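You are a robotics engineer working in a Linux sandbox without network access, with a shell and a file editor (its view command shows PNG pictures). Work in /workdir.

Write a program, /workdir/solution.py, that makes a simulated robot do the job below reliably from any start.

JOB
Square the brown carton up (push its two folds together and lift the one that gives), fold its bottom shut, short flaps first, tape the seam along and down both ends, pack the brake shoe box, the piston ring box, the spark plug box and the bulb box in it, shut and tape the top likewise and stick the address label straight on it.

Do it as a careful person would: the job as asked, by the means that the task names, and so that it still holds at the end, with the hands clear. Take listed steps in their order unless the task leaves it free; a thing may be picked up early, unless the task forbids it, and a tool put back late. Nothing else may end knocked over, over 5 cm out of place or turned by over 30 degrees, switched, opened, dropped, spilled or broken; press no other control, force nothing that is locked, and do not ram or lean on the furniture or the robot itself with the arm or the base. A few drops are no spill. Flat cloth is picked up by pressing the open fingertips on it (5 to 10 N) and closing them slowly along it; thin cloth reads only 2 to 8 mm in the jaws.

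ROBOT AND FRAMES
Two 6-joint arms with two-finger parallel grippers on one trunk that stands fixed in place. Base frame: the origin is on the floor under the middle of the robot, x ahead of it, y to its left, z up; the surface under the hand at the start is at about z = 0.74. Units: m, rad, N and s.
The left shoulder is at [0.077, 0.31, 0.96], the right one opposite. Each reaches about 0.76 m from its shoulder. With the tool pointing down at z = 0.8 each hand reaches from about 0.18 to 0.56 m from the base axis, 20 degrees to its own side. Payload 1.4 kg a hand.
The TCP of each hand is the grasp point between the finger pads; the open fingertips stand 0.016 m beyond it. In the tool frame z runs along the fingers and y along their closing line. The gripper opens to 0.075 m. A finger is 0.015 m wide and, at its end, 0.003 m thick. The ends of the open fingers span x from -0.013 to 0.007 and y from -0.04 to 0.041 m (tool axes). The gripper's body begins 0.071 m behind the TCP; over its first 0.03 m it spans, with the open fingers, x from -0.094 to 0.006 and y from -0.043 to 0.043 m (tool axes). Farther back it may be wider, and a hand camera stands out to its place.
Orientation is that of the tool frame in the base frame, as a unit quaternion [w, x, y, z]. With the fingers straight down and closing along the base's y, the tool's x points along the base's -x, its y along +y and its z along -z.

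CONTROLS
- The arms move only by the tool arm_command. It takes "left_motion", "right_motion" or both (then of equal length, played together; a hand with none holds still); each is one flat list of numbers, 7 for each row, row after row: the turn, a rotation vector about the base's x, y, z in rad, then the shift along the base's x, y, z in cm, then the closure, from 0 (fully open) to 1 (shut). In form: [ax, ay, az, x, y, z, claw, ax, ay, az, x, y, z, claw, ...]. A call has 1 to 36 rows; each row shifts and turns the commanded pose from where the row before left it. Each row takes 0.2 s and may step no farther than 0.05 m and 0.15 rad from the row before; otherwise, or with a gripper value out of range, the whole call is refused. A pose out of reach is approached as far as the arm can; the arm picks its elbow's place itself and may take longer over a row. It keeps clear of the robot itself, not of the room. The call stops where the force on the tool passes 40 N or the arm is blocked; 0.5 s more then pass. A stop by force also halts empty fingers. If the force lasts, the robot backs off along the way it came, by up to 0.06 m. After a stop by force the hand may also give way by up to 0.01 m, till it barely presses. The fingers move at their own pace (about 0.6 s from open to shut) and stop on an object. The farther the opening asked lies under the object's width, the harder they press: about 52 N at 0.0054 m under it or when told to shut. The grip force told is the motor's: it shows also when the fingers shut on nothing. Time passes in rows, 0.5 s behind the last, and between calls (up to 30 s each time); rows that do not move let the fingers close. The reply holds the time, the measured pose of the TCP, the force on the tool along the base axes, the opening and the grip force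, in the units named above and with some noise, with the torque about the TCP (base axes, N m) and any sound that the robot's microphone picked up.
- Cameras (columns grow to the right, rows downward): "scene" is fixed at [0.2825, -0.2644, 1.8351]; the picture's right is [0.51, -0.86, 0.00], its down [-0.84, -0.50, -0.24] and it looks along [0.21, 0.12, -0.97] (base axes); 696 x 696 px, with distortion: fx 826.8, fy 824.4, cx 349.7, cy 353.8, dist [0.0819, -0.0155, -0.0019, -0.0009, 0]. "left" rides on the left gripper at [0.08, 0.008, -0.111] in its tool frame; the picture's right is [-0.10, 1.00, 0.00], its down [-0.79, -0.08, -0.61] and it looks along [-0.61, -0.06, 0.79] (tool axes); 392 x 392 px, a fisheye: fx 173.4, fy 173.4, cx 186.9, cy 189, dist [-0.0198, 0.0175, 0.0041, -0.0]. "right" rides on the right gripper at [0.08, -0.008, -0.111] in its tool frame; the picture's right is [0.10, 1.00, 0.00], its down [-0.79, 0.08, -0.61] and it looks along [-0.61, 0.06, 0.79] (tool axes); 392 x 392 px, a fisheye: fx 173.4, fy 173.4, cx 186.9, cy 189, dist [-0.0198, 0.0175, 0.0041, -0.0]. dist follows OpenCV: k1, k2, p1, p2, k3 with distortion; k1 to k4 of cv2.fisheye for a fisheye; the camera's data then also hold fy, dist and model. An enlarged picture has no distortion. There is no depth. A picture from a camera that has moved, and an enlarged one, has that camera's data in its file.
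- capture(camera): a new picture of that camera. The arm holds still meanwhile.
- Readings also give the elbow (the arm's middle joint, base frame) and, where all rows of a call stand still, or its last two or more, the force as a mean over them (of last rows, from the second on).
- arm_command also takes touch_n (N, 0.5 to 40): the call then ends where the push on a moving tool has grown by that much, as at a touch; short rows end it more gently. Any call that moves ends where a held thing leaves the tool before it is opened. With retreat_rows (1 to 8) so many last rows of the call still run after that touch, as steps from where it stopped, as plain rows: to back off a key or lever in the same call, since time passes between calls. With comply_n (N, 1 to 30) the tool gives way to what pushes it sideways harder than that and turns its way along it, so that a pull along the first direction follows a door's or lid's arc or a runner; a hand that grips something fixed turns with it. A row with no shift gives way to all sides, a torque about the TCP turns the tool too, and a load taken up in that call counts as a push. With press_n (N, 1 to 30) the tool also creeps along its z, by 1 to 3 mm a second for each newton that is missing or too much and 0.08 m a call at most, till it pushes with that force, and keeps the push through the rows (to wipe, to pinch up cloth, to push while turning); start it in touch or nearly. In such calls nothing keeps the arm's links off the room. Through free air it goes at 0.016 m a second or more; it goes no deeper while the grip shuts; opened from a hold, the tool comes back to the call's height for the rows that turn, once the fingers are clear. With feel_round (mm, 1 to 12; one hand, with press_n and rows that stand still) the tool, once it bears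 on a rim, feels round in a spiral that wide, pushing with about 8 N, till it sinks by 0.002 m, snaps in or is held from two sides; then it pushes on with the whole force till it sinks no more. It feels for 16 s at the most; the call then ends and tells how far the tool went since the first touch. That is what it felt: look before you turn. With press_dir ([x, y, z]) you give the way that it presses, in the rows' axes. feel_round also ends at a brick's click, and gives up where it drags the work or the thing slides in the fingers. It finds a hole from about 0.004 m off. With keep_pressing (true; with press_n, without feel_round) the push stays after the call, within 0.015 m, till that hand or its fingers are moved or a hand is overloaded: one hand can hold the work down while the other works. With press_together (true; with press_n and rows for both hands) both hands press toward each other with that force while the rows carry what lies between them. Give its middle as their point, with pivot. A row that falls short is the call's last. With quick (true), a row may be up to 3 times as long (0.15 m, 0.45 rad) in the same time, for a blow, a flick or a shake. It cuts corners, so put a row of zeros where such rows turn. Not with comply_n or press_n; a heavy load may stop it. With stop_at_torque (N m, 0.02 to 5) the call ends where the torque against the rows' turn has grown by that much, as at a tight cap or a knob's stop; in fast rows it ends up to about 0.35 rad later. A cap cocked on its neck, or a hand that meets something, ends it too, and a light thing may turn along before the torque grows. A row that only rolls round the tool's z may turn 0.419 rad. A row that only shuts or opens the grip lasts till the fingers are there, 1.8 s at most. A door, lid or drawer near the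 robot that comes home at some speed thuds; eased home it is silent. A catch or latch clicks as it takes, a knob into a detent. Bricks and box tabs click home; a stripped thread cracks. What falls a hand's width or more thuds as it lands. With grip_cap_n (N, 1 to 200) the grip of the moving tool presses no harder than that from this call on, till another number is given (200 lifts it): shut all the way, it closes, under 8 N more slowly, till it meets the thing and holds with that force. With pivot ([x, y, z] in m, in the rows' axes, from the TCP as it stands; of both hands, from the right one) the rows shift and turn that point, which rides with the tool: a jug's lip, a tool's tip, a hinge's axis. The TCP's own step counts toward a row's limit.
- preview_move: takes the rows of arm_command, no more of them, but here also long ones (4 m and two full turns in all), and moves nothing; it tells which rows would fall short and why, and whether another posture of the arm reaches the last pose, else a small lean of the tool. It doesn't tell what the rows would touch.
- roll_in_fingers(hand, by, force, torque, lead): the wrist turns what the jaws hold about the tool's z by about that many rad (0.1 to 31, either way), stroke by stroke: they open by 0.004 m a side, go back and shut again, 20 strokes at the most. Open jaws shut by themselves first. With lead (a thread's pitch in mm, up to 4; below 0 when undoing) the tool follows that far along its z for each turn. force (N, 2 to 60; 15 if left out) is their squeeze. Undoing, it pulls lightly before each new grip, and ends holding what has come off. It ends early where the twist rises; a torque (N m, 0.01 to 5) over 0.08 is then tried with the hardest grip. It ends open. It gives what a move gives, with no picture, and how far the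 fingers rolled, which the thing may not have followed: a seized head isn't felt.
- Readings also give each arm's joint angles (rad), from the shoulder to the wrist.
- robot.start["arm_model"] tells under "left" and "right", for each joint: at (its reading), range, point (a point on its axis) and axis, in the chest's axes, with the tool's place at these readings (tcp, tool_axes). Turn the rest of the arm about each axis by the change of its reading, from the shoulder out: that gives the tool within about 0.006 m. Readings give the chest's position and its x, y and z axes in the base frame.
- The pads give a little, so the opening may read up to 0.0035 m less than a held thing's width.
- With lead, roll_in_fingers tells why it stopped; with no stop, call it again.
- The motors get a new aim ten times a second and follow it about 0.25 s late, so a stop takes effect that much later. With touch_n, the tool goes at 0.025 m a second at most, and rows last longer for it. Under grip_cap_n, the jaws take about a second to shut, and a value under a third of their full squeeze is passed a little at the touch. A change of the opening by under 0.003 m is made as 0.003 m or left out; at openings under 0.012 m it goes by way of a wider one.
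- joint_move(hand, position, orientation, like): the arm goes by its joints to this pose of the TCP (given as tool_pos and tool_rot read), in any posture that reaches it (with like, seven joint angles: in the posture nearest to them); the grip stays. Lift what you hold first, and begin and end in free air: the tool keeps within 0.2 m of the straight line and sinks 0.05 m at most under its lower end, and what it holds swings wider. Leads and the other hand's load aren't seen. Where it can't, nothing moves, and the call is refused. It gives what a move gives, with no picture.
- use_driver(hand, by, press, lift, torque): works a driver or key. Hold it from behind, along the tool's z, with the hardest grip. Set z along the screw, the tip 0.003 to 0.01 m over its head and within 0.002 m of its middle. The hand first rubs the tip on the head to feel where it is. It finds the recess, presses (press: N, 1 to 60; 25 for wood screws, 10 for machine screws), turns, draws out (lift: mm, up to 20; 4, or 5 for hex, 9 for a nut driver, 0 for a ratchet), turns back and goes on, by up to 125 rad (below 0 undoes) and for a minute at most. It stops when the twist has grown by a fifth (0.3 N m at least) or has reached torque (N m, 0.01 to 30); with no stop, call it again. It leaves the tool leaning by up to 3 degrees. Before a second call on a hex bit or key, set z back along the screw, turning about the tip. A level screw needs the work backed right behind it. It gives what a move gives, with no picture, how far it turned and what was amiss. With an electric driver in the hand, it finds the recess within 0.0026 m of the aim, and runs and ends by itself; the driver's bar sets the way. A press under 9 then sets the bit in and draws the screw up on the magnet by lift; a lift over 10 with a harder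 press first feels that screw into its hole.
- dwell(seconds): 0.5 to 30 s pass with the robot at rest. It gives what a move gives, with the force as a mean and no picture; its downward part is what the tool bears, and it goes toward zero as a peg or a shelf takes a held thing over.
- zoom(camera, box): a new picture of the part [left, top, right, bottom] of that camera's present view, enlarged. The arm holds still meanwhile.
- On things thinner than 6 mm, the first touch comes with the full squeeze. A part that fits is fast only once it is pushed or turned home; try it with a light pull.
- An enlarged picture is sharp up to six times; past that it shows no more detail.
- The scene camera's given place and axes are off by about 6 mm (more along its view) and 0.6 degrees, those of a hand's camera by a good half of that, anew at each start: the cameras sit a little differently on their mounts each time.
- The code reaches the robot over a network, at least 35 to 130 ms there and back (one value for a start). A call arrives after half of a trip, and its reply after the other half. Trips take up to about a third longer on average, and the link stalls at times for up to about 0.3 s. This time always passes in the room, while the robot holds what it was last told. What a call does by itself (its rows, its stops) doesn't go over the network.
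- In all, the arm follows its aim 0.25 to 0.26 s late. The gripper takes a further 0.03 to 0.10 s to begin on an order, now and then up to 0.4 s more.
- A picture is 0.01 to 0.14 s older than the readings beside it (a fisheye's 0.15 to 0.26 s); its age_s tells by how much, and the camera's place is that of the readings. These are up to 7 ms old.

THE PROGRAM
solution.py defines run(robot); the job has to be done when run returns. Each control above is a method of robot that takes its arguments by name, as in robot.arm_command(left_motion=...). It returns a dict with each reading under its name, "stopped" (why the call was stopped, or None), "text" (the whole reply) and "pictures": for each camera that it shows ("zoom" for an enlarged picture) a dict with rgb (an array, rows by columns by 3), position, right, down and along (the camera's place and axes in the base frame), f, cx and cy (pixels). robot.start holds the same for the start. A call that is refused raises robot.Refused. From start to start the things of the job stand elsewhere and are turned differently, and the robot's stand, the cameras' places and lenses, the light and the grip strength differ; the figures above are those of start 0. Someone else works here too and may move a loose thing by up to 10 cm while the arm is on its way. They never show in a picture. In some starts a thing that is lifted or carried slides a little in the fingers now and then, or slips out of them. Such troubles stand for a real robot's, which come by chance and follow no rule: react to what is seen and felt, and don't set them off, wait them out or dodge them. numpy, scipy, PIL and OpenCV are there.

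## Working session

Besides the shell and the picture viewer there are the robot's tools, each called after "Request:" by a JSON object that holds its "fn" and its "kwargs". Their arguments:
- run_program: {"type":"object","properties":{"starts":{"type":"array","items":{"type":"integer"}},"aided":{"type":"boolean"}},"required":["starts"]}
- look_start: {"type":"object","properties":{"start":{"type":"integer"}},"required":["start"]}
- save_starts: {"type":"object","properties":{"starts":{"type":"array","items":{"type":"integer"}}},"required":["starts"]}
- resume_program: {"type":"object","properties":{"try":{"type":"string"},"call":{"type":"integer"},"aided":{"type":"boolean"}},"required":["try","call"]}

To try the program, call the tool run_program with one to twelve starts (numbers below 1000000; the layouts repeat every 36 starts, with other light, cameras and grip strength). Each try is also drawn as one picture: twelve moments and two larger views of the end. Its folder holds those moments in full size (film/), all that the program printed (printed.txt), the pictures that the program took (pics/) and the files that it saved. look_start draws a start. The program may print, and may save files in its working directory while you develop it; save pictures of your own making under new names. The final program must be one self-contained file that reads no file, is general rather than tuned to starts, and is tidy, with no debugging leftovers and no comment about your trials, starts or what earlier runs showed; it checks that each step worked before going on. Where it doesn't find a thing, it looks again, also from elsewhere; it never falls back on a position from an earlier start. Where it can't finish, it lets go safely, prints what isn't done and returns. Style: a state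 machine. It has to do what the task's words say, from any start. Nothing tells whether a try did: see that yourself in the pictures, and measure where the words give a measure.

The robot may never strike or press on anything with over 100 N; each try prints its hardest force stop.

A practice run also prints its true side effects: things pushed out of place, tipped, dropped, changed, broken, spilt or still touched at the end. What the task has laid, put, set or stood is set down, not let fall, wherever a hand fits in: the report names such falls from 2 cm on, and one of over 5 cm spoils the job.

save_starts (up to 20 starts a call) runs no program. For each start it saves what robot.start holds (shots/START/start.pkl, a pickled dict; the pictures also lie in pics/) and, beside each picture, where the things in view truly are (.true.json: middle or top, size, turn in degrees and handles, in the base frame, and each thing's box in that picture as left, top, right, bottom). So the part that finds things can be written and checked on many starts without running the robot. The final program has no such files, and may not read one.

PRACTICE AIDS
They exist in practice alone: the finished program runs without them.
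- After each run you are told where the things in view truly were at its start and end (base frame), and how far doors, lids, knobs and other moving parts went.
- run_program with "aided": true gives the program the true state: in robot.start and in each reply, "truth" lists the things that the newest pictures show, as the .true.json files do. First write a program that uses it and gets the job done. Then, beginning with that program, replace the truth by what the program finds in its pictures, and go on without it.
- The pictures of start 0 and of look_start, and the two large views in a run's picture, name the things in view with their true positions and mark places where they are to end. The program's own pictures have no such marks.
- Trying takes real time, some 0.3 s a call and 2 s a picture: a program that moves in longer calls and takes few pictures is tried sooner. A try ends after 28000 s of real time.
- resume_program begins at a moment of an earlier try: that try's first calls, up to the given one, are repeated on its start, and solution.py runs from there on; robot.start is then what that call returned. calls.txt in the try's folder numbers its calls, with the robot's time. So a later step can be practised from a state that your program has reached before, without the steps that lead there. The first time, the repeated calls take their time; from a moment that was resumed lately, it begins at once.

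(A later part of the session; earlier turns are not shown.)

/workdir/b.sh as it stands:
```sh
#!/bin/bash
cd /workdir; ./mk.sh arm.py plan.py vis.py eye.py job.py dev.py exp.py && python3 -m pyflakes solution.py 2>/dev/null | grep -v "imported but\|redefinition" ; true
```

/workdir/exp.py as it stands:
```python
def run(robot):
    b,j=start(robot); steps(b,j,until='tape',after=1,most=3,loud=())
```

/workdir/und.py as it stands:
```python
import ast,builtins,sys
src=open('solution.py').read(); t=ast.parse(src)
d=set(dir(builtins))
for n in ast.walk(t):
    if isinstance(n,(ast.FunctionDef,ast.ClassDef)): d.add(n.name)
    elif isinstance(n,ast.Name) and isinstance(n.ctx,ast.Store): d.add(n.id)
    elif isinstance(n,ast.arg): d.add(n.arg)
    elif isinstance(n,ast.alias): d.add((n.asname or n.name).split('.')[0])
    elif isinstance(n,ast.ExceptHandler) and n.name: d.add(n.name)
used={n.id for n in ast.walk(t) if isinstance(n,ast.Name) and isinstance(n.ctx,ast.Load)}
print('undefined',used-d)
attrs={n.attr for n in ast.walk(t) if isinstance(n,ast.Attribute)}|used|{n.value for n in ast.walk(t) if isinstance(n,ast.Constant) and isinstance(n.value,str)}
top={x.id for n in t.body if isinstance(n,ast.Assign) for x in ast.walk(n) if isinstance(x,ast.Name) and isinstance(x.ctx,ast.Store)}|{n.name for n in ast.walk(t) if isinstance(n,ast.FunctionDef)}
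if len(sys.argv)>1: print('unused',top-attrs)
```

```bash
cd /workdir && cp exp_full.py exp.py && ./b.sh && python3 und.py && wc -l *.py | tail -30 && cat exp.py
```

```text
undefined set()
   459 arm.py
   168 dev.py
     2 exp.py
     2 exp_full.py
     2 exp_sq.py
   338 eye.py
   883 job.py
    73 kin.py
    15 lg.py
    12 lk.py
    16 montage.py
   413 plan.py
     8 plot.py
    16 rect.py
    21 s1.py
     8 sh.py
  2492 solution.py
    16 stiff.py
    14 und.py
   227 vis.py
  5185 total
def run(robot):
    b,j=start(robot); steps(b,j,until=None,most=4,loud=())
```

Request:
{"fn": "run_program", "kwargs": {"starts": [0,1,2,6,9,11,14,15,17,18,21,23], "aided": true}}

```text
start 0: the program ran to its end; ended at 1529 s after 716 calls; force stops 0; side effects: none; picture: runs/107_start0/film.png
truly, at the start (base frame, m): brown carton middle [0.449, -0.187, 0.742], turned -71.0 degrees; brake shoe box middle [0.416, 0.172, 0.758], turned -19.0 degrees; brown carton inside top [0.406, -0.201, 0.828], turned -71.0 degrees; piston ring box middle [0.566, 0.178, 0.75], turned 164.0 degrees; spark plug box middle [0.46, 0.056, 0.752], turned 153.0 degrees; bulb box middle [0.629, 0.004, 0.759], turned 117.0 degrees; address label middle [0.664, 0.182, 0.815], turned -104.0 degrees; brown carton left bottom flap middle [0.352, -0.183, 0.749], turned to 0.0 degrees (shut 90.0, open 0.0); brown carton front bottom flap middle [0.36, -0.217, 0.742], turned to 0.0 degrees (shut 90.0, open 0.0); brown carton left wall middle [0.437, -0.153, 0.749], turned to 2.0 degrees (shut 90.0, open 0.0); brown carton left top flap middle [0.522, -0.124, 0.749], turned to 0.0 degrees (shut 90.0, open 0.0); brown carton front top flap middle [0.537, -0.156, 0.742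], turned to 0.0 degrees (shut 90.0, open 0.0); brown carton back bottom flap middle [0.415, -0.378, 0.752], turned to 0.0 degrees (shut 90.0, open 0.0); brown carton back wall middle [0.504, -0.347, 0.752], turned to 178.0 degrees (shut 90.0, open 0.0); brown carton back top flap middle [0.593, -0.317, 0.752], turned to 0.0 degrees (shut 90.0, open 0.0)
truly, at the end (base frame, m): brown carton middle [0.493, -0.048, 0.792], turned -68.0 degrees; bulb box middle [0.378, -0.093, 0.784], turned -71.0 degrees; address label middle [0.376, -0.103, 0.845], turned -159.0 degrees; red tape gun middle [0.526, -0.616, 0.769], turned 15.0 degrees; brown carton right top flap middle [0.442, -0.157, 0.839], turned to 89.9 degrees (shut 90.0, open 0.0); brown carton right wall middle [0.459, -0.197, 0.792], turned to 87.8 degrees (shut 90.0, open 0.0)
truly, parts that move: brown carton left bottom flap turns from 90 (shut) to 0 (open) degrees: 0 at the start, 0 to 121.7 on the way, 89.7 at the end; brown carton front bottom flap turns from 90 (shut) to 0 (open) degrees: 0 at the start, -7 to 90.3 on the way, 90 at the end; brown carton left wall turns from 90 (shut) to 0 (open) degrees: 2 at the start, 2 to 135 on the way, 87.8 at the end; brown carton left top flap turns from 90 (shut) to 0 (open) degrees: 0 at the start, 0 to 106.3 on the way, 89.9 at the end; brown carton front top flap turns from 90 (shut) to 0 (open) degrees: 0 at the start, -2.1 to 90.3 on the way, 90.2 at the end; brown carton back bottom flap turns from 90 (shut) to 0 (open) degrees: 0 at the start, -7 to 90.3 on the way, 90 at the end; brown carton back wall turns from 90 (shut) to 0 (open) degrees: 178 at the start, 45 to 178 on the way, 92.2 at the end; brown carton back top flap turns from 90 (shut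) to 0 (open) degrees: 0 at the start, -7.7 to 90.3 on the way, 90.1 at the end

start 1: the program ran to its end; ended at 1781 s after 854 calls; force stops 1, the hardest at 40 N; side effects: none; picture: runs/107_start1/film.png
truly, at the start (base frame, m): brown carton middle [0.428, -0.247, 0.742], turned -89.0 degrees; brake shoe box middle [0.381, 0.048, 0.758], turned -178.0 degrees; brown carton inside top [0.384, -0.248, 0.828], turned -89.0 degrees; piston ring box middle [0.532, 0.024, 0.75], turned 16.0 degrees; spark plug box middle [0.728, -0.003, 0.752], turned -147.0 degrees; bulb box middle [0.392, 0.213, 0.759], turned 53.0 degrees; address label middle [0.634, 0.163, 0.815], turned -70.0 degrees; brown carton left bottom flap middle [0.338, -0.213, 0.749], turned to 0.0 degrees (shut 90.0, open 0.0); brown carton front bottom flap middle [0.334, -0.249, 0.742], turned to 0.0 degrees (shut 90.0, open 0.0); brown carton left wall middle [0.428, -0.212, 0.749], turned to 2.0 degrees (shut 90.0, open 0.0); brown carton left top flap middle [0.517, -0.21, 0.749], turned to 0.0 degrees (shut 90.0, open 0.0); brown carton back bottom flap middle [0.337, -0.419, 0.752], turned to 0.0 degrees (shut 90.0, open 0.0); brown carton front top flap middle [0.522, -0.245, 0.742], turned to 0.0 degrees (shut 90.0, open 0.0); brown carton back wall middle [0.431, -0.417, 0.752], turned to 178.0 degrees (shut 90.0, open 0.0); brown carton back top flap middle [0.525, -0.415, 0.752], turned to 0.0 degrees (shut 90.0, open 0.0)
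truly, at the end (base frame, m): brown carton middle [0.461, -0.046, 0.792], turned -74.0 degrees; bulb box middle [0.347, -0.072, 0.784], turned 104.0 degrees; address label middle [0.343, -0.087, 0.845], turned -163.0 degrees; brown carton right wall middle [0.412, -0.188, 0.792], turned to 89.0 degrees (shut 90.0, open 0.0); brown carton right top flap middle [0.399, -0.147, 0.839], turned to 89.9 degrees (shut 90.0, open 0.0); brown carton back top flap middle [0.336, -0.085, 0.843], turned to 90.1 degrees (shut 90.0, open 0.0)
truly, parts that move: brown carton left bottom flap turns from 90 (shut) to 0 (open) degrees: 0 at the start, 0 to 131 on the way, 89.7 at the end; brown carton front bottom flap turns from 90 (shut) to 0 (open) degrees: 0 at the start, 0 to 90.3 on the way, 90 at the end; brown carton left wall turns from 90 (shut) to 0 (open) degrees: 2 at the start, 2 to 135 on the way, 89 at the end; brown carton left top flap turns from 90 (shut) to 0 (open) degrees: 0 at the start, 0 to 106.8 on the way, 89.9 at the end; brown carton back bottom flap turns from 90 (shut) to 0 (open) degrees: 0 at the start, -6.5 to 90.3 on the way, 90 at the end; brown carton front top flap turns from 90 (shut) to 0 (open) degrees: 0 at the start, -1.6 to 90.3 on the way, 90.2 at the end; brown carton back wall turns from 90 (shut) to 0 (open) degrees: 178 at the start, 45 to 178 on the way, 91 at the end; brown carton back top flap turns from 90 (shut) to 0 (open) degrees: 0 at the start, -8 to 90.3 on the way, 90.1 at the end

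start 2: the program ran to its end; ended at 1588 s after 775 calls; force stops 0; side effects: none; picture: runs/107_start2/film.png
truly, at the start (base frame, m): brown carton middle [0.513, -0.162, 0.742], turned -115.0 degrees; brake shoe box middle [0.436, 0.23, 0.758], turned -3.0 degrees; brown carton inside top [0.473, -0.143, 0.828], turned -115.0 degrees; piston ring box middle [0.657, 0.128, 0.75], turned 112.0 degrees; spark plug box middle [0.628, 0.046, 0.752], turned -7.0 degrees; bulb box middle [0.495, 0.115, 0.759], turned 103.0 degrees; address label middle [0.571, 0.319, 0.815], turned -55.0 degrees; brown carton front bottom flap middle [0.429, -0.122, 0.742], turned to 0.0 degrees (shut 90.0, open 0.0); brown carton left bottom flap middle [0.447, -0.092, 0.749], turned to 0.0 degrees (shut 90.0, open 0.0); brown carton back bottom flap middle [0.356, -0.275, 0.752], turned to 0.0 degrees (shut 90.0, open 0.0); brown carton right bottom flap middle [0.344, -0.308, 0.745], turned to -0.0 degrees (shut 90.0, open 0.0); brown carton left wall middle [0.528, -0.13, 0.749], turned to 2.0 degrees (shut 90.0, open 0.0); brown carton back wall middle [0.44, -0.315, 0.752], turned to 178.0 degrees (shut 90.0, open 0.0); brown carton front top flap middle [0.598, -0.202, 0.742], turned to 0.0 degrees (shut 90.0, open 0.0); brown carton left top flap middle [0.61, -0.169, 0.749], turned to 0.0 degrees (shut 90.0, open 0.0); brown carton back top flap middle [0.525, -0.356, 0.752], turned to 0.0 degrees (shut 90.0, open 0.0)
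truly, at the end (base frame, m): brown carton middle [0.493, -0.035, 0.792], turned -69.0 degrees; bulb box middle [0.384, -0.071, 0.784], turned -70.0 degrees; address label middle [0.378, -0.086, 0.845], turned -159.0 degrees; red tape gun middle [0.544, -0.596, 0.769], turned 35.0 degrees; brown carton right top flap middle [0.441, -0.142, 0.839], turned to 89.9 degrees (shut 90.0, open 0.0); brown carton right wall middle [0.457, -0.181, 0.792], turned to 88.7 degrees (shut 90.0, open 0.0)
truly, parts that move: brown carton front bottom flap turns from 90 (shut) to 0 (open) degrees: 0 at the start, 0 to 90.3 on the way, 90 at the end; brown carton left bottom flap turns from 90 (shut) to 0 (open) degrees: 0 at the start, 0 to 127.3 on the way, 89.7 at the end; brown carton back bottom flap turns from 90 (shut) to 0 (open) degrees: 0 at the start, -6.4 to 90.3 on the way, 90 at the end; brown carton right bottom flap turns from 90 (shut) to 0 (open) degrees: -0 at the start, -0 to 126.1 on the way, 89.7 at the end; brown carton left wall turns from 90 (shut) to 0 (open) degrees: 2 at the start, 2 to 135 on the way, 88.7 at the end; brown carton back wall turns from 90 (shut) to 0 (open) degrees: 178 at the start, 45 to 178 on the way, 91.3 at the end; brown carton front top flap turns from 90 (shut) to 0 (open) degrees: 0 at the start, -2.7 to 90.3 on the way, 90.2 at the end; brown carton left top flap turns from 90 (shut) to 0 (open) degrees: 0 at the start, 0 to 108.3 on the way, 89.9 at the end

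start 6: the program ran to its end; ended at 1141 s after 470 calls; force stops 2, the hardest at 42 N; side effects: none; picture: runs/107_start6/film.png
truly, at the start (base frame, m): brown carton middle [0.384, -0.311, 0.742], turned -72.0 degrees; brake shoe box middle [0.353, -0.092, 0.758], turned -44.0 degrees; brown carton inside top [0.341, -0.324, 0.828], turned -72.0 degrees; piston ring box middle [0.501, -0.019, 0.75], turned 92.0 degrees; spark plug box middle [0.431, 0.093, 0.752], turned 150.0 degrees; bulb box middle [0.594, -0.031, 0.759], turned 157.0 degrees; address label middle [0.574, 0.128, 0.815], turned -75.0 degrees; brown carton left bottom flap middle [0.287, -0.305, 0.749], turned to 0.0 degrees (shut 90.0, open 0.0); brown carton left wall middle [0.373, -0.277, 0.749], turned to 2.0 degrees (shut 90.0, open 0.0); brown carton front bottom flap middle [0.295, -0.34, 0.742], turned to 0.0 degrees (shut 90.0, open 0.0); brown carton left top flap middle [0.458, -0.249, 0.749], turned to 0.0 degrees (shut 90.0, open 0.0); brown carton front top flap middle [0.473, -0.281, 0.742], turned to 0.0 degrees (shut 90.0, open 0.0); brown carton back bottom flap middle [0.347, -0.501, 0.752], turned to 0.0 degrees (shut 90.0, open 0.0); brown carton back wall middle [0.437, -0.472, 0.752], turned to 178.0 degrees (shut 90.0, open 0.0); brown carton back top flap middle [0.526, -0.443, 0.752], turned to 0.0 degrees (shut 90.0, open 0.0); label feeder middle [0.599, 0.135, 0.777], turned -75.0 degrees
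truly, at the end (base frame, m): brown carton middle [0.281, -0.117, 0.876], turned -10.0 degrees; brake shoe box middle [0.353, 0.164, 0.758], turned -24.0 degrees; brown carton inside top [0.296, -0.032, 0.921], turned -10.0 degrees; piston ring box middle [0.494, 0.235, 0.75], turned 82.0 degrees; spark plug box middle [0.398, 0.246, 0.752], turned 173.0 degrees; bulb box middle [0.474, 0.139, 0.759], turned -162.0 degrees; address label middle [0.575, 0.132, 0.815], turned -79.0 degrees; brown carton front bottom flap middle [0.281, -0.118, 0.97], turned to -0.6 degrees (shut 90.0, open 0.0); red tape gun middle [0.486, -0.71, 0.769], turned 5.0 degrees; brown carton front top flap middle [0.281, -0.117, 0.783], turned to 1.1 degrees (shut 90.0, open 0.0); brown carton left bottom flap middle [0.233, -0.047, 0.966], turned to 1.2 degrees (shut 90.0, open 0.0)
truly, parts that move: brown carton left bottom flap turns from 90 (shut) to 0 (open) degrees: 0 at the start, 0 to 8.6 on the way, 1.2 at the end; brown carton left wall turns from 90 (shut) to 0 (open) degrees: 2 at the start, 2 to 135 on the way, 43.4 at the end; brown carton front bottom flap turns from 90 (shut) to 0 (open) degrees: 0 at the start, -8.4 to 0.7 on the way, -0.6 at the end; brown carton left top flap turns from 90 (shut) to 0 (open) degrees: 0 at the start, 0 to 3.5 on the way, 0.2 at the end; brown carton front top flap turns from 90 (shut) to 0 (open) degrees: 0 at the start, -3.6 to 1.9 on the way, 1.1 at the end; brown carton back bottom flap turns from 90 (shut) to 0 (open) degrees: 0 at the start, -16.5 to 5 on the way, -4.8 at the end; brown carton back wall turns from 90 (shut) to 0 (open) degrees: 178 at the start, 45 to 178 on the way, 136.6 at the end; brown carton back top flap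 turns from 90 (shut) to 0 (open) degrees: 0 at the start, -4.9 to 0 on the way, -0.2 at the end

start 9: the program ran to its end; ended at 850 s after 371 calls; force stops 0; side effects: none; picture: runs/107_start9/film.png
truly, at the start (base frame, m): brown carton middle [0.401, -0.091, 0.742], turned -82.0 degrees; brake shoe box middle [0.304, 0.188, 0.758], turned 19.0 degrees; brown carton inside top [0.357, -0.097, 0.828], turned -82.0 degrees; piston ring box middle [0.451, 0.114, 0.75], turned 153.0 degrees; spark plug box middle [0.601, 0.076, 0.752], turned 138.0 degrees; bulb box middle [0.353, 0.315, 0.759], turned 66.0 degrees; address label middle [0.587, 0.205, 0.815], turned -85.0 degrees; brown carton left bottom flap middle [0.307, -0.069, 0.749], turned to 0.0 degrees (shut 90.0, open 0.0); brown carton front bottom flap middle [0.308, -0.104, 0.742], turned to 0.0 degrees (shut 90.0, open 0.0); brown carton left wall middle [0.396, -0.056, 0.749], turned to 2.0 degrees (shut 90.0, open 0.0); brown carton back bottom flap middle [0.333, -0.273, 0.752], turned to 0.0 degrees (shut 90.0, open 0.0); brown carton back wall middle [0.425, -0.259, 0.752], turned to 178.0 degrees (shut 90.0, open 0.0); brown carton left top flap middle [0.485, -0.043, 0.749], turned to 0.0 degrees (shut 90.0, open 0.0); brown carton front top flap middle [0.494, -0.077, 0.742], turned to 0.0 degrees (shut 90.0, open 0.0); brown carton back top flap middle [0.518, -0.245, 0.752], turned to 0.0 degrees (shut 90.0, open 0.0)
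truly, at the end (base frame, m): brown carton middle [0.517, -0.1, 0.876], turned 97.0 degrees; brake shoe box middle [0.304, 0.188, 0.758], turned 19.0 degrees; brown carton inside top [0.431, -0.111, 0.921], turned 97.0 degrees; piston ring box middle [0.449, 0.378, 0.75], turned -168.0 degrees; spark plug box middle [0.445, 0.278, 0.752], turned 177.0 degrees; bulb box middle [0.353, 0.315, 0.759], turned 66.0 degrees; address label middle [0.587, 0.205, 0.815], turned -85.0 degrees; red tape gun middle [0.502, -0.518, 0.789], turned 104.0 degrees; brown carton left wall middle [0.446, -0.231, 0.876], turned to 89.3 degrees (shut 90.0, open 0.0); brown carton left bottom flap middle [0.441, -0.188, 0.923], turned to 90.0 degrees (shut 90.0, open 0.0); brown carton left top flap middle [0.446, -0.231, 0.787], turned to -0.2 degrees (shut 90.0, open 0.0); brown carton back wall middle [0.345, -0.119, 0.876], turned to 90.7 degrees (shut 90.0, open 0.0); brown carton back bottom flap middle [0.387, -0.114, 0.927], turned to 90.2 degrees (shut 90.0, open 0.0)
truly, parts that move: brown carton left bottom flap turns from 90 (shut) to 0 (open) degrees: 0 at the start, 0 to 126 on the way, 90 at the end; brown carton front bottom flap turns from 90 (shut) to 0 (open) degrees: 0 at the start, -0.1 to 90.3 on the way, 90.3 at the end; brown carton left wall turns from 90 (shut) to 0 (open) degrees: 2 at the start, 2 to 135 on the way, 89.3 at the end; brown carton back bottom flap turns from 90 (shut) to 0 (open) degrees: 0 at the start, -7.7 to 90.3 on the way, 90.2 at the end; brown carton back wall turns from 90 (shut) to 0 (open) degrees: 178 at the start, 45 to 178 on the way, 90.7 at the end; brown carton left top flap turns from 90 (shut) to 0 (open) degrees: 0 at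 the start, -0.2 to 1.3 on the way, -0.2 at the end; brown carton front top flap turns from 90 (shut) to 0 (open) degrees: 0 at the start, -1.9 to 5.4 on the way, 1.4 at the end; brown carton back top flap turns from 90 (shut) to 0 (open) degrees: 0 at the start, -2.4 to 1.7 on the way, -0.6 at the end

start 11: the program ran to its end; ended at 1698 s after 788 calls; force stops 0; side effects: none; picture: runs/107_start11/film.png
truly, at the start (base frame, m): brown carton middle [0.4, -0.171, 0.742], turned -82.0 degrees; brake shoe box middle [0.468, 0.074, 0.758], turned 110.0 degrees; brown carton inside top [0.356, -0.177, 0.828], turned -82.0 degrees; piston ring box middle [0.33, 0.227, 0.75], turned 51.0 degrees; spark plug box middle [0.465, 0.208, 0.752], turned -60.0 degrees; bulb box middle [0.625, 0.037, 0.759], turned -157.0 degrees; address label middle [0.63, 0.155, 0.815], turned -57.0 degrees; brown carton front bottom flap middle [0.307, -0.184, 0.742], turned to 0.0 degrees (shut 90.0, open 0.0); brown carton left bottom flap middle [0.306, -0.149, 0.749], turned to 0.0 degrees (shut 90.0, open 0.0); brown carton left wall middle [0.395, -0.136, 0.749], turned to 2.0 degrees (shut 90.0, open 0.0); brown carton back bottom flap middle [0.331, -0.352, 0.752], turned to 0.0 degrees (shut 90.0, open 0.0); brown carton back wall middle [0.424, -0.339, 0.752], turned to 178.0 degrees (shut 90.0, open 0.0); brown carton left top flap middle [0.484, -0.124, 0.749], turned to 0.0 degrees (shut 90.0, open 0.0); brown carton front top flap middle [0.493, -0.158, 0.742], turned to 0.0 degrees (shut 90.0, open 0.0); brown carton back top flap middle [0.517, -0.326, 0.752], turned to 0.0 degrees (shut 90.0, open 0.0); leaflet middle [0.733, -0.264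, 0.873], turned -105.0 degrees
truly, at the end (base frame, m): brown carton middle [0.461, -0.042, 0.792], turned -71.0 degrees; bulb box middle [0.343, -0.124, 0.775], turned -66.0 degrees; address label middle [0.347, -0.095, 0.845], turned -161.0 degrees; red tape gun middle [0.51, -0.618, 0.769], turned 16.0 degrees; brown carton right wall middle [0.419, -0.188, 0.792], turned to 87.8 degrees (shut 90.0, open 0.0); brown carton right top flap middle [0.404, -0.148, 0.839], turned to 89.9 degrees (shut 90.0, open 0.0); brown carton back top flap middle [0.34, -0.09, 0.843], turned to 90.1 degrees (shut 90.0, open 0.0); brown carton back wall middle [0.299, -0.103, 0.792], turned to 92.2 degrees (shut 90.0, open 0.0)
truly, parts that move: brown carton front bottom flap turns from 90 (shut) to 0 (open) degrees: 0 at the start, 0 to 90.3 on the way, 90 at the end; brown carton left bottom flap turns from 90 (shut) to 0 (open) degrees: 0 at the start, 0 to 128.1 on the way, 89.7 at the end; brown carton left wall turns from 90 (shut) to 0 (open) degrees: 2 at the start, 2 to 135 on the way, 87.8 at the end; brown carton back bottom flap turns from 90 (shut) to 0 (open) degrees: 0 at the start, -6.7 to 90.3 on the way, 90 at the end; brown carton back wall turns from 90 (shut) to 0 (open) degrees: 178 at the start, 45 to 178 on the way, 92.2 at the end; brown carton left top flap turns from 90 (shut) to 0 (open) degrees: 0 at the start, 0 to 102.6 on the way, 89.9 at the end; brown carton front top flap turns from 90 (shut) to 0 (open) degrees: 0 at the start, -2.7 to 90.3 on the way, 90.2 at the end; brown carton back top flap turns from 90 (shut) to 0 (open) degrees: 0 at the start, -8 to 90.3 on the way, 90.1 at the end

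start 14: the program ran to its end; ended at 1633 s after 754 calls; force stops 0; side effects: none; picture: runs/107_start14/film.png
truly, at the start (base frame, m): brown carton middle [0.516, -0.13, 0.742], turned -74.0 degrees; brake shoe box middle [0.434, 0.148, 0.758], turned 128.0 degrees; brown carton inside top [0.473, -0.142, 0.828], turned -74.0 degrees; piston ring box middle [0.563, 0.116, 0.75], turned 140.0 degrees; spark plug box middle [0.432, 0.37, 0.752], turned -11.0 degrees; bulb box middle [0.541, 0.246, 0.759], turned 78.0 degrees; address label middle [0.646, 0.337, 0.815], turned -121.0 degrees; brown carton left bottom flap middle [0.42, -0.121, 0.749], turned to 0.0 degrees (shut 90.0, open 0.0); brown carton front bottom flap middle [0.426, -0.156, 0.742], turned to 0.0 degrees (shut 90.0, open 0.0); brown carton left wall middle [0.506, -0.096, 0.749], turned to 2.0 degrees (shut 90.0, open 0.0); brown carton back bottom flap middle [0.474, -0.319, 0.752], turned to 0.0 degrees (shut 90.0, open 0.0); brown carton left top flap middle [0.593, -0.071, 0.749], turned to 0.0 degrees (shut 90.0, open 0.0); brown carton front top flap middle [0.606, -0.103, 0.742], turned to 0.0 degrees (shut 90.0, open 0.0); brown carton back wall middle [0.564, -0.293, 0.752], turned to 178.0 degrees (shut 90.0, open 0.0)
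truly, at the end (base frame, m): brown carton middle [0.494, -0.047, 0.792], turned -68.0 degrees; bulb box middle [0.38, -0.091, 0.784], turned 112.0 degrees; address label middle [0.377, -0.098, 0.845], turned -159.0 degrees; brown carton right top flap middle [0.443, -0.156, 0.839], turned to 90.0 degrees (shut 90.0, open 0.0); brown carton right wall middle [0.461, -0.195, 0.792], turned to 87.9 degrees (shut 90.0, open 0.0); red tape gun middle [0.575, -0.521, 0.769], turned 13.0 degrees; brown carton back wall middle [0.336, -0.118, 0.792], turned to 92.1 degrees (shut 90.0, open 0.0)
truly, parts that move: brown carton left bottom flap turns from 90 (shut) to 0 (open) degrees: 0 at the start, 0 to 127 on the way, 89.7 at the end; brown carton front bottom flap turns from 90 (shut) to 0 (open) degrees: 0 at the start, 0 to 90.3 on the way, 90 at the end; brown carton left wall turns from 90 (shut) to 0 (open) degrees: 2 at the start, 2 to 135 on the way, 87.9 at the end; brown carton back bottom flap turns from 90 (shut) to 0 (open) degrees: 0 at the start, -7.3 to 90.3 on the way, 90 at the end; brown carton left top flap turns from 90 (shut) to 0 (open) degrees: 0 at the start, 0 to 105.8 on the way, 90 at the end; brown carton front top flap turns from 90 (shut) to 0 (open) degrees: 0 at the start, -2.7 to 90.3 on the way, 90.2 at the end; brown carton back wall turns from 90 (shut) to 0 (open) degrees: 178 at the start, 45 to 178 on the way, 92.1 at the end; brown carton back top flap turns from 90 (shut) to 0 (open) degrees: 0 at the start, -7.4 to 90.3 on the way, 90.1 at the end

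start 15: the program ran to its end; ended at 1265 s after 641 calls; force stops 3, the hardest at 44 N; side effects: none; picture: runs/107_start15/film.png
truly, at the start (base frame, m): brown carton middle [0.285, -0.199, 0.742], turned -72.0 degrees; brake shoe box middle [0.463, -0.038, 0.758], turned -20.0 degrees; brown carton inside top [0.243, -0.213, 0.828], turned -72.0 degrees; piston ring box middle [0.329, 0.172, 0.75], turned -23.0 degrees; spark plug box middle [0.625, -0.027, 0.752], turned 113.0 degrees; bulb box middle [0.28, 0.03, 0.759], turned 119.0 degrees; address label middle [0.522, 0.143, 0.815], turned -66.0 degrees; brown carton left wall middle [0.275, -0.165, 0.749], turned to 2.0 degrees (shut 90.0, open 0.0); brown carton back wall middle [0.338, -0.36, 0.752], turned to 178.0 degrees (shut 90.0, open 0.0); brown carton front bottom flap middle [0.196, -0.228, 0.742], turned to 0.0 degrees (shut 90.0, open 0.0); brown carton left bottom flap middle [0.189, -0.193, 0.749], turned to 0.0 degrees (shut 90.0, open 0.0); brown carton front top flap middle [0.375, -0.17, 0.742], turned to 0.0 degrees (shut 90.0, open 0.0); brown carton back bottom flap middle [0.249, -0.389, 0.752], turned to 0.0 degrees (shut 90.0, open 0.0); brown carton left top flap middle [0.36, -0.138, 0.749], turned to 0.0 degrees (shut 90.0, open 0.0); brown carton back top flap middle [0.427, -0.331, 0.752], turned to 0.0 degrees (shut 90.0, open 0.0); label feeder middle [0.546, 0.154, 0.777], turned -66.0 degrees
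truly, at the end (base frame, m): brown carton middle [0.302, -0.099, 0.792], turned 109.0 degrees; brake shoe box middle [0.544, 0.302, 0.758], turned -6.0 degrees; brown carton inside top [0.384, -0.07, 0.748], turned 109.0 degrees; piston ring box middle [0.329, 0.172, 0.75], turned -23.0 degrees; spark plug box middle [0.395, 0.227, 0.752], turned 168.0 degrees; bulb box middle [0.421, 0.3, 0.759], turned 179.0 degrees; address label middle [0.534, 0.227, 0.815], turned -91.0 degrees; red tape gun middle [0.406, -0.469, 0.769], turned 42.0 degrees; brown carton left top flap middle [0.424, -0.184, 0.882], turned to 0.7 degrees (shut 90.0, open 0.0); brown carton front top flap middle [0.303, -0.098, 0.886], turned to 1.1 degrees (shut 90.0, open 0.0); brown carton left wall middle [0.424, -0.184, 0.792], turned to 89.4 degrees (shut 90.0, open 0.0)
truly, parts that move: brown carton left wall turns from 90 (shut) to 0 (open) degrees: 2 at the start, 2 to 135 on the way, 89.4 at the end; brown carton back wall turns from 90 (shut) to 0 (open) degrees: 178 at the start, 45 to 178 on the way, 90.6 at the end; brown carton front bottom flap turns from 90 (shut) to 0 (open) degrees: 0 at the start, -0.2 to 90.3 on the way, 90.2 at the end; brown carton left bottom flap turns from 90 (shut) to 0 (open) degrees: 0 at the start, 0 to 127.4 on the way, 89.9 at the end; brown carton front top flap turns from 90 (shut) to 0 (open) degrees: 0 at the start, -1.5 to 9.1 on the way, 1.1 at the end; brown carton back bottom flap turns from 90 (shut) to 0 (open) degrees: 0 at the start, -8 to 90.3 on the way, 90.2 at the end; brown carton left top flap turns from 90 (shut) to 0 (open) degrees: 0 at the start, 0 to 4.2 on the way, 0.7 at the end; brown carton back top flap turns from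 90 (shut) to 0 (open) degrees: 0 at the start, -8.5 to 5.7 on the way, 1.5 at the end

start 17: the program ran to its end; ended at 1573 s after 705 calls; force stops 0; side effects: none; picture: runs/107_start17/film.png
truly, at the start (base frame, m): brown carton middle [0.391, -0.129, 0.742], turned -80.0 degrees; brake shoe box middle [0.305, 0.06, 0.758], turned -170.0 degrees; brown carton inside top [0.347, -0.136, 0.828], turned -80.0 degrees; piston ring box middle [0.327, 0.247, 0.75], turned 83.0 degrees; spark plug box middle [0.573, 0.08, 0.752], turned -93.0 degrees; bulb box middle [0.417, 0.2, 0.759], turned 119.0 degrees; address label middle [0.531, 0.276, 0.815], turned -105.0 degrees; brown carton front bottom flap middle [0.299, -0.144, 0.742], turned to 0.0 degrees (shut 90.0, open 0.0); brown carton left bottom flap middle [0.297, -0.109, 0.749], turned to 0.0 degrees (shut 90.0, open 0.0); brown carton left wall middle [0.385, -0.094, 0.749], turned to 2.0 degrees (shut 90.0, open 0.0); brown carton back bottom flap middle [0.327, -0.312, 0.752], turned to 0.0 degrees (shut 90.0, open 0.0); brown carton back wall middle [0.42, -0.296, 0.752], turned to 178.0 degrees (shut 90.0, open 0.0); brown carton front top flap middle [0.484, -0.113, 0.742], turned to 0.0 degrees (shut 90.0, open 0.0); brown carton left top flap middle [0.474, -0.079, 0.749], turned to 0.0 degrees (shut 90.0, open 0.0); brown carton back top flap middle [0.512, -0.28, 0.752], turned to 0.0 degrees (shut 90.0, open 0.0); label feeder middle [0.556, 0.269, 0.777], turned -105.0 degrees
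truly, at the end (base frame, m): brown carton middle [0.477, -0.05, 0.792], turned -69.0 degrees; bulb box middle [0.368, -0.088, 0.784], turned -68.0 degrees; address label middle [0.362, -0.102, 0.845], turned -158.0 degrees; red tape gun middle [0.417, -0.519, 0.769], turned -7.0 degrees; brown carton right top flap middle [0.424, -0.157, 0.839], turned to 89.9 degrees (shut 90.0, open 0.0); brown carton right wall middle [0.441, -0.197, 0.792], turned to 88.6 degrees (shut 90.0, open 0.0); brown carton back wall middle [0.316, -0.117, 0.792], turned to 91.4 degrees (shut 90.0, open 0.0); brown carton back top flap middle [0.357, -0.101, 0.843], turned to 90.0 degrees (shut 90.0, open 0.0)
truly, parts that move: brown carton front bottom flap turns from 90 (shut) to 0 (open) degrees: 0 at the start, -1.5 to 90.3 on the way, 90 at the end; brown carton left bottom flap turns from 90 (shut) to 0 (open) degrees: 0 at the start, 0 to 126.5 on the way, 89.7 at the end; brown carton left wall turns from 90 (shut) to 0 (open) degrees: 2 at the start, 2 to 135 on the way, 88.6 at the end; brown carton back bottom flap turns from 90 (shut) to 0 (open) degrees: 0 at the start, -7.9 to 90.3 on the way, 90 at the end; brown carton back wall turns from 90 (shut) to 0 (open) degrees: 178 at the start, 45 to 178 on the way, 91.4 at the end; brown carton front top flap turns from 90 (shut) to 0 (open) degrees: 0 at the start, -1.9 to 90.3 on the way, 90.2 at the end; brown carton left top flap turns from 90 (shut) to 0 (open) degrees: 0 at the start, 0 to 104.9 on the way, 89.9 at the end; brown carton back top flap turns from 90 (shut) to 0 (open) degrees: 0 at the start, -8.6 to 90.3 on the way, 90 at the end

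start 18: the program ran to its end; ended at 1491 s after 708 calls; force stops 0; side effects: none; picture: runs/107_start18/film.png
truly, at the start (base frame, m): brown carton middle [0.433, -0.183, 0.742], turned -69.0 degrees; brake shoe box middle [0.408, 0.177, 0.758], turned 136.0 degrees; brown carton inside top [0.391, -0.199, 0.828], turned -69.0 degrees; piston ring box middle [0.588, 0.184, 0.75], turned -102.0 degrees; spark plug box middle [0.461, 0.059, 0.752], turned 9.0 degrees; bulb box middle [0.67, -0.002, 0.759], turned -41.0 degrees; address label middle [0.718, 0.178, 0.815], turned -90.0 degrees; brown carton left bottom flap middle [0.337, -0.182, 0.749], turned to 0.0 degrees (shut 90.0, open 0.0); brown carton front bottom flap middle [0.345, -0.216, 0.742], turned to 0.0 degrees (shut 90.0, open 0.0); brown carton left wall middle [0.421, -0.15, 0.749], turned to 2.0 degrees (shut 90.0, open 0.0); brown carton back bottom flap middle [0.406, -0.375, 0.752], turned to 0.0 degrees (shut 90.0, open 0.0); brown carton left top flap middle [0.505, -0.119, 0.749], turned to 0.0 degrees (shut 90.0, open 0.0); brown carton front top flap middle [0.521, -0.15, 0.742], turned to 0.0 degrees (shut 90.0, open 0.0); brown carton back wall middle [0.493, -0.342, 0.752], turned to 178.0 degrees (shut 90.0, open 0.0); brown carton back top flap middle [0.581, -0.309, 0.752], turned to 0.0 degrees (shut 90.0, open 0.0)
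truly, at the end (base frame, m): brown carton middle [0.493, -0.048, 0.792], turned -69.0 degrees; bulb box middle [0.381, -0.085, 0.784], turned 108.0 degrees; address label middle [0.379, -0.103, 0.845], turned -159.0 degrees
truly, parts that move: brown carton left bottom flap turns from 90 (shut) to 0 (open) degrees: 0 at the start, 0 to 122.5 on the way, 89.7 at the end; brown carton front bottom flap turns from 90 (shut) to 0 (open) degrees: 0 at the start, -1.6 to 90.3 on the way, 90 at the end; brown carton left wall turns from 90 (shut) to 0 (open) degrees: 2 at the start, 2 to 135 on the way, 88 at the end; brown carton back bottom flap turns from 90 (shut) to 0 (open) degrees: 0 at the start, -7.8 to 90.3 on the way, 90 at the end; brown carton left top flap turns from 90 (shut) to 0 (open) degrees: 0 at the start, 0 to 109 on the way, 89.9 at the end; brown carton front top flap turns from 90 (shut) to 0 (open) degrees: 0 at the start, -3 to 90.3 on the way, 90.2 at the end; brown carton back wall turns from 90 (shut) to 0 (open) degrees: 178 at the start, 45 to 178 on the way, 92 at the end; brown carton back top flap turns from 90 (shut) to 0 (open) degrees: 0 at the start, -8.3 to 90.3 on the way, 90.1 at the end

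start 21: the program ran to its end; ended at 1715 s after 754 calls; force stops 0; side effects: none; picture: runs/107_start21/film.png
truly, at the start (base frame, m): brown carton middle [0.337, -0.182, 0.742], turned -70.0 degrees; brake shoe box middle [0.314, 0.203, 0.758], turned -117.0 degrees; brown carton inside top [0.295, -0.197, 0.828], turned -70.0 degrees; piston ring box middle [0.443, 0.1, 0.75], turned -21.0 degrees; spark plug box middle [0.372, 0.023, 0.752], turned 7.0 degrees; bulb box middle [0.563, 0.0, 0.759], turned -54.0 degrees; address label middle [0.663, 0.111, 0.815], turned -93.0 degrees; brown carton left wall middle [0.325, -0.149, 0.749], turned to 2.0 degrees (shut 90.0, open 0.0); brown carton left bottom flap middle [0.241, -0.18, 0.749], turned to 0.0 degrees (shut 90.0, open 0.0); brown carton front bottom flap middle [0.249, -0.214, 0.742], turned to 0.0 degrees (shut 90.0, open 0.0); brown carton left top flap middle [0.41, -0.118, 0.749], turned to 0.0 degrees (shut 90.0, open 0.0); brown carton front top flap middle [0.425, -0.15, 0.742], turned to 0.0 degrees (shut 90.0, open 0.0); brown carton back wall middle [0.396, -0.341, 0.752], turned to 178.0 degrees (shut 90.0, open 0.0); brown carton back bottom flap middle [0.307, -0.374, 0.752], turned to 0.0 degrees (shut 90.0, open 0.0); brown carton back top flap middle [0.484, -0.309, 0.752], turned to 0.0 degrees (shut 90.0, open 0.0); brown carton right wall middle [0.408, -0.375, 0.745], turned to 2.0 degrees (shut 90.0, open 0.0)
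truly, at the end (base frame, m): brown carton middle [0.461, -0.053, 0.792], turned -69.0 degrees; bulb box middle [0.351, -0.095, 0.784], turned 105.0 degrees; address label middle [0.345, -0.099, 0.845], turned -162.0 degrees
truly, parts that move: brown carton left wall turns from 90 (shut) to 0 (open) degrees: 2 at the start, 2 to 135 on the way, 88.3 at the end; brown carton left bottom flap turns from 90 (shut) to 0 (open) degrees: 0 at the start, 0 to 129.9 on the way, 89.9 at the end; brown carton front bottom flap turns from 90 (shut) to 0 (open) degrees: 0 at the start, -1.5 to 90.3 on the way, 90 at the end; brown carton left top flap turns from 90 (shut) to 0 (open) degrees: 0 at the start, 0 to 108.3 on the way, 89.9 at the end; brown carton front top flap turns from 90 (shut) to 0 (open) degrees: 0 at the start, -3.5 to 90.3 on the way, 90.1 at the end; brown carton back wall turns from 90 (shut) to 0 (open) degrees: 178 at the start, 45 to 178 on the way, 91.7 at the end; brown carton back bottom flap turns from 90 (shut) to 0 (open) degrees: 0 at the start, -6.8 to 90.3 on the way, 90 at the end; brown carton back top flap turns from 90 (shut) to 0 (open) degrees: 0 at the start, -8.4 to 90.3 on the way, 90 at the end

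start 23: the program ran to its end; ended at 1859 s after 862 calls; force stops 0; side effects: none; picture: runs/107_start23/film.png
truly, at the start (base frame, m): brown carton middle [0.35, -0.265, 0.742], turned -90.0 degrees; brake shoe box middle [0.235, -0.073, 0.758], turned 51.0 degrees; brown carton inside top [0.305, -0.265, 0.828], turned -90.0 degrees; piston ring box middle [0.408, 0.034, 0.75], turned 75.0 degrees; spark plug box middle [0.547, -0.082, 0.752], turned 130.0 degrees; bulb box middle [0.284, 0.115, 0.759], turned 99.0 degrees; address label middle [0.535, 0.05, 0.815], turned -90.0 degrees; brown carton front bottom flap middle [0.256, -0.265, 0.742], turned to 0.0 degrees (shut 90.0, open 0.0); brown carton left bottom flap middle [0.26, -0.23, 0.749], turned to 0.0 degrees (shut 90.0, open 0.0); brown carton back bottom flap middle [0.256, -0.435, 0.752], turned to 0.0 degrees (shut 90.0, open 0.0); brown carton back wall middle [0.35, -0.435, 0.752], turned to 178.0 degrees (shut 90.0, open 0.0); brown carton left wall middle [0.35, -0.23, 0.749], turned to 2.0 degrees (shut 90.0, open 0.0); brown carton front top flap middle [0.444, -0.265, 0.742], turned to 0.0 degrees (shut 90.0, open 0.0); brown carton left top flap middle [0.44, -0.23, 0.749], turned to 0.0 degrees (shut 90.0, open 0.0); brown carton back top flap middle [0.444, -0.435, 0.752], turned to 0.0 degrees (shut 90.0, open 0.0); red tape gun middle [0.384, -0.696, 0.769], turned 10.0 degrees
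truly, at the end (base frame, m): brown carton middle [0.451, -0.175, 0.792], turned -82.0 degrees; address label middle [0.323, -0.195, 0.845], turned -174.0 degrees; brown carton right top flap middle [0.376, -0.264, 0.839], turned to 89.9 degrees (shut 90.0, open 0.0); brown carton right wall middle [0.382, -0.307, 0.792], turned to 90.4 degrees (shut 90.0, open 0.0); brown carton back top flap middle [0.322, -0.191, 0.843], turned to 90.0 degrees (shut 90.0, open 0.0); brown carton back wall middle [0.279, -0.197, 0.792], turned to 89.6 degrees (shut 90.0, open 0.0); red tape gun middle [0.379, -0.695, 0.769], turned 11.0 degrees; brown carton front top flap middle [0.409, -0.181, 0.843], turned to 90.2 degrees (shut 90.0, open 0.0); brown carton left top flap middle [0.354, -0.108, 0.839], turned to 89.9 degrees (shut 90.0, open 0.0)
truly, parts that move: brown carton front bottom flap turns from 90 (shut) to 0 (open) degrees: 0 at the start, -1.8 to 90.3 on the way, 90 at the end; brown carton left bottom flap turns from 90 (shut) to 0 (open) degrees: 0 at the start, 0 to 128.6 on the way, 89.7 at the end; brown carton back bottom flap turns from 90 (shut) to 0 (open) degrees: 0 at the start, -6 to 90.3 on the way, 90 at the end; brown carton back wall turns from 90 (shut) to 0 (open) degrees: 178 at the start, 45 to 178 on the way, 89.6 at the end; brown carton left wall turns from 90 (shut) to 0 (open) degrees: 2 at the start, 2 to 135 on the way, 90.4 at the end; brown carton front top flap turns from 90 (shut) to 0 (open) degrees: 0 at the start, -1.7 to 90.3 on the way, 90.2 at the end; brown carton left top flap turns from 90 (shut) to 0 (open) degrees: 0 at the start, 0 to 108.2 on the way, 89.9 at the end; brown carton back top flap turns from 90 (shut)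 to 0 (open) degrees: 0 at the start, -8.5 to 90.3 on the way, 90 at the end
```

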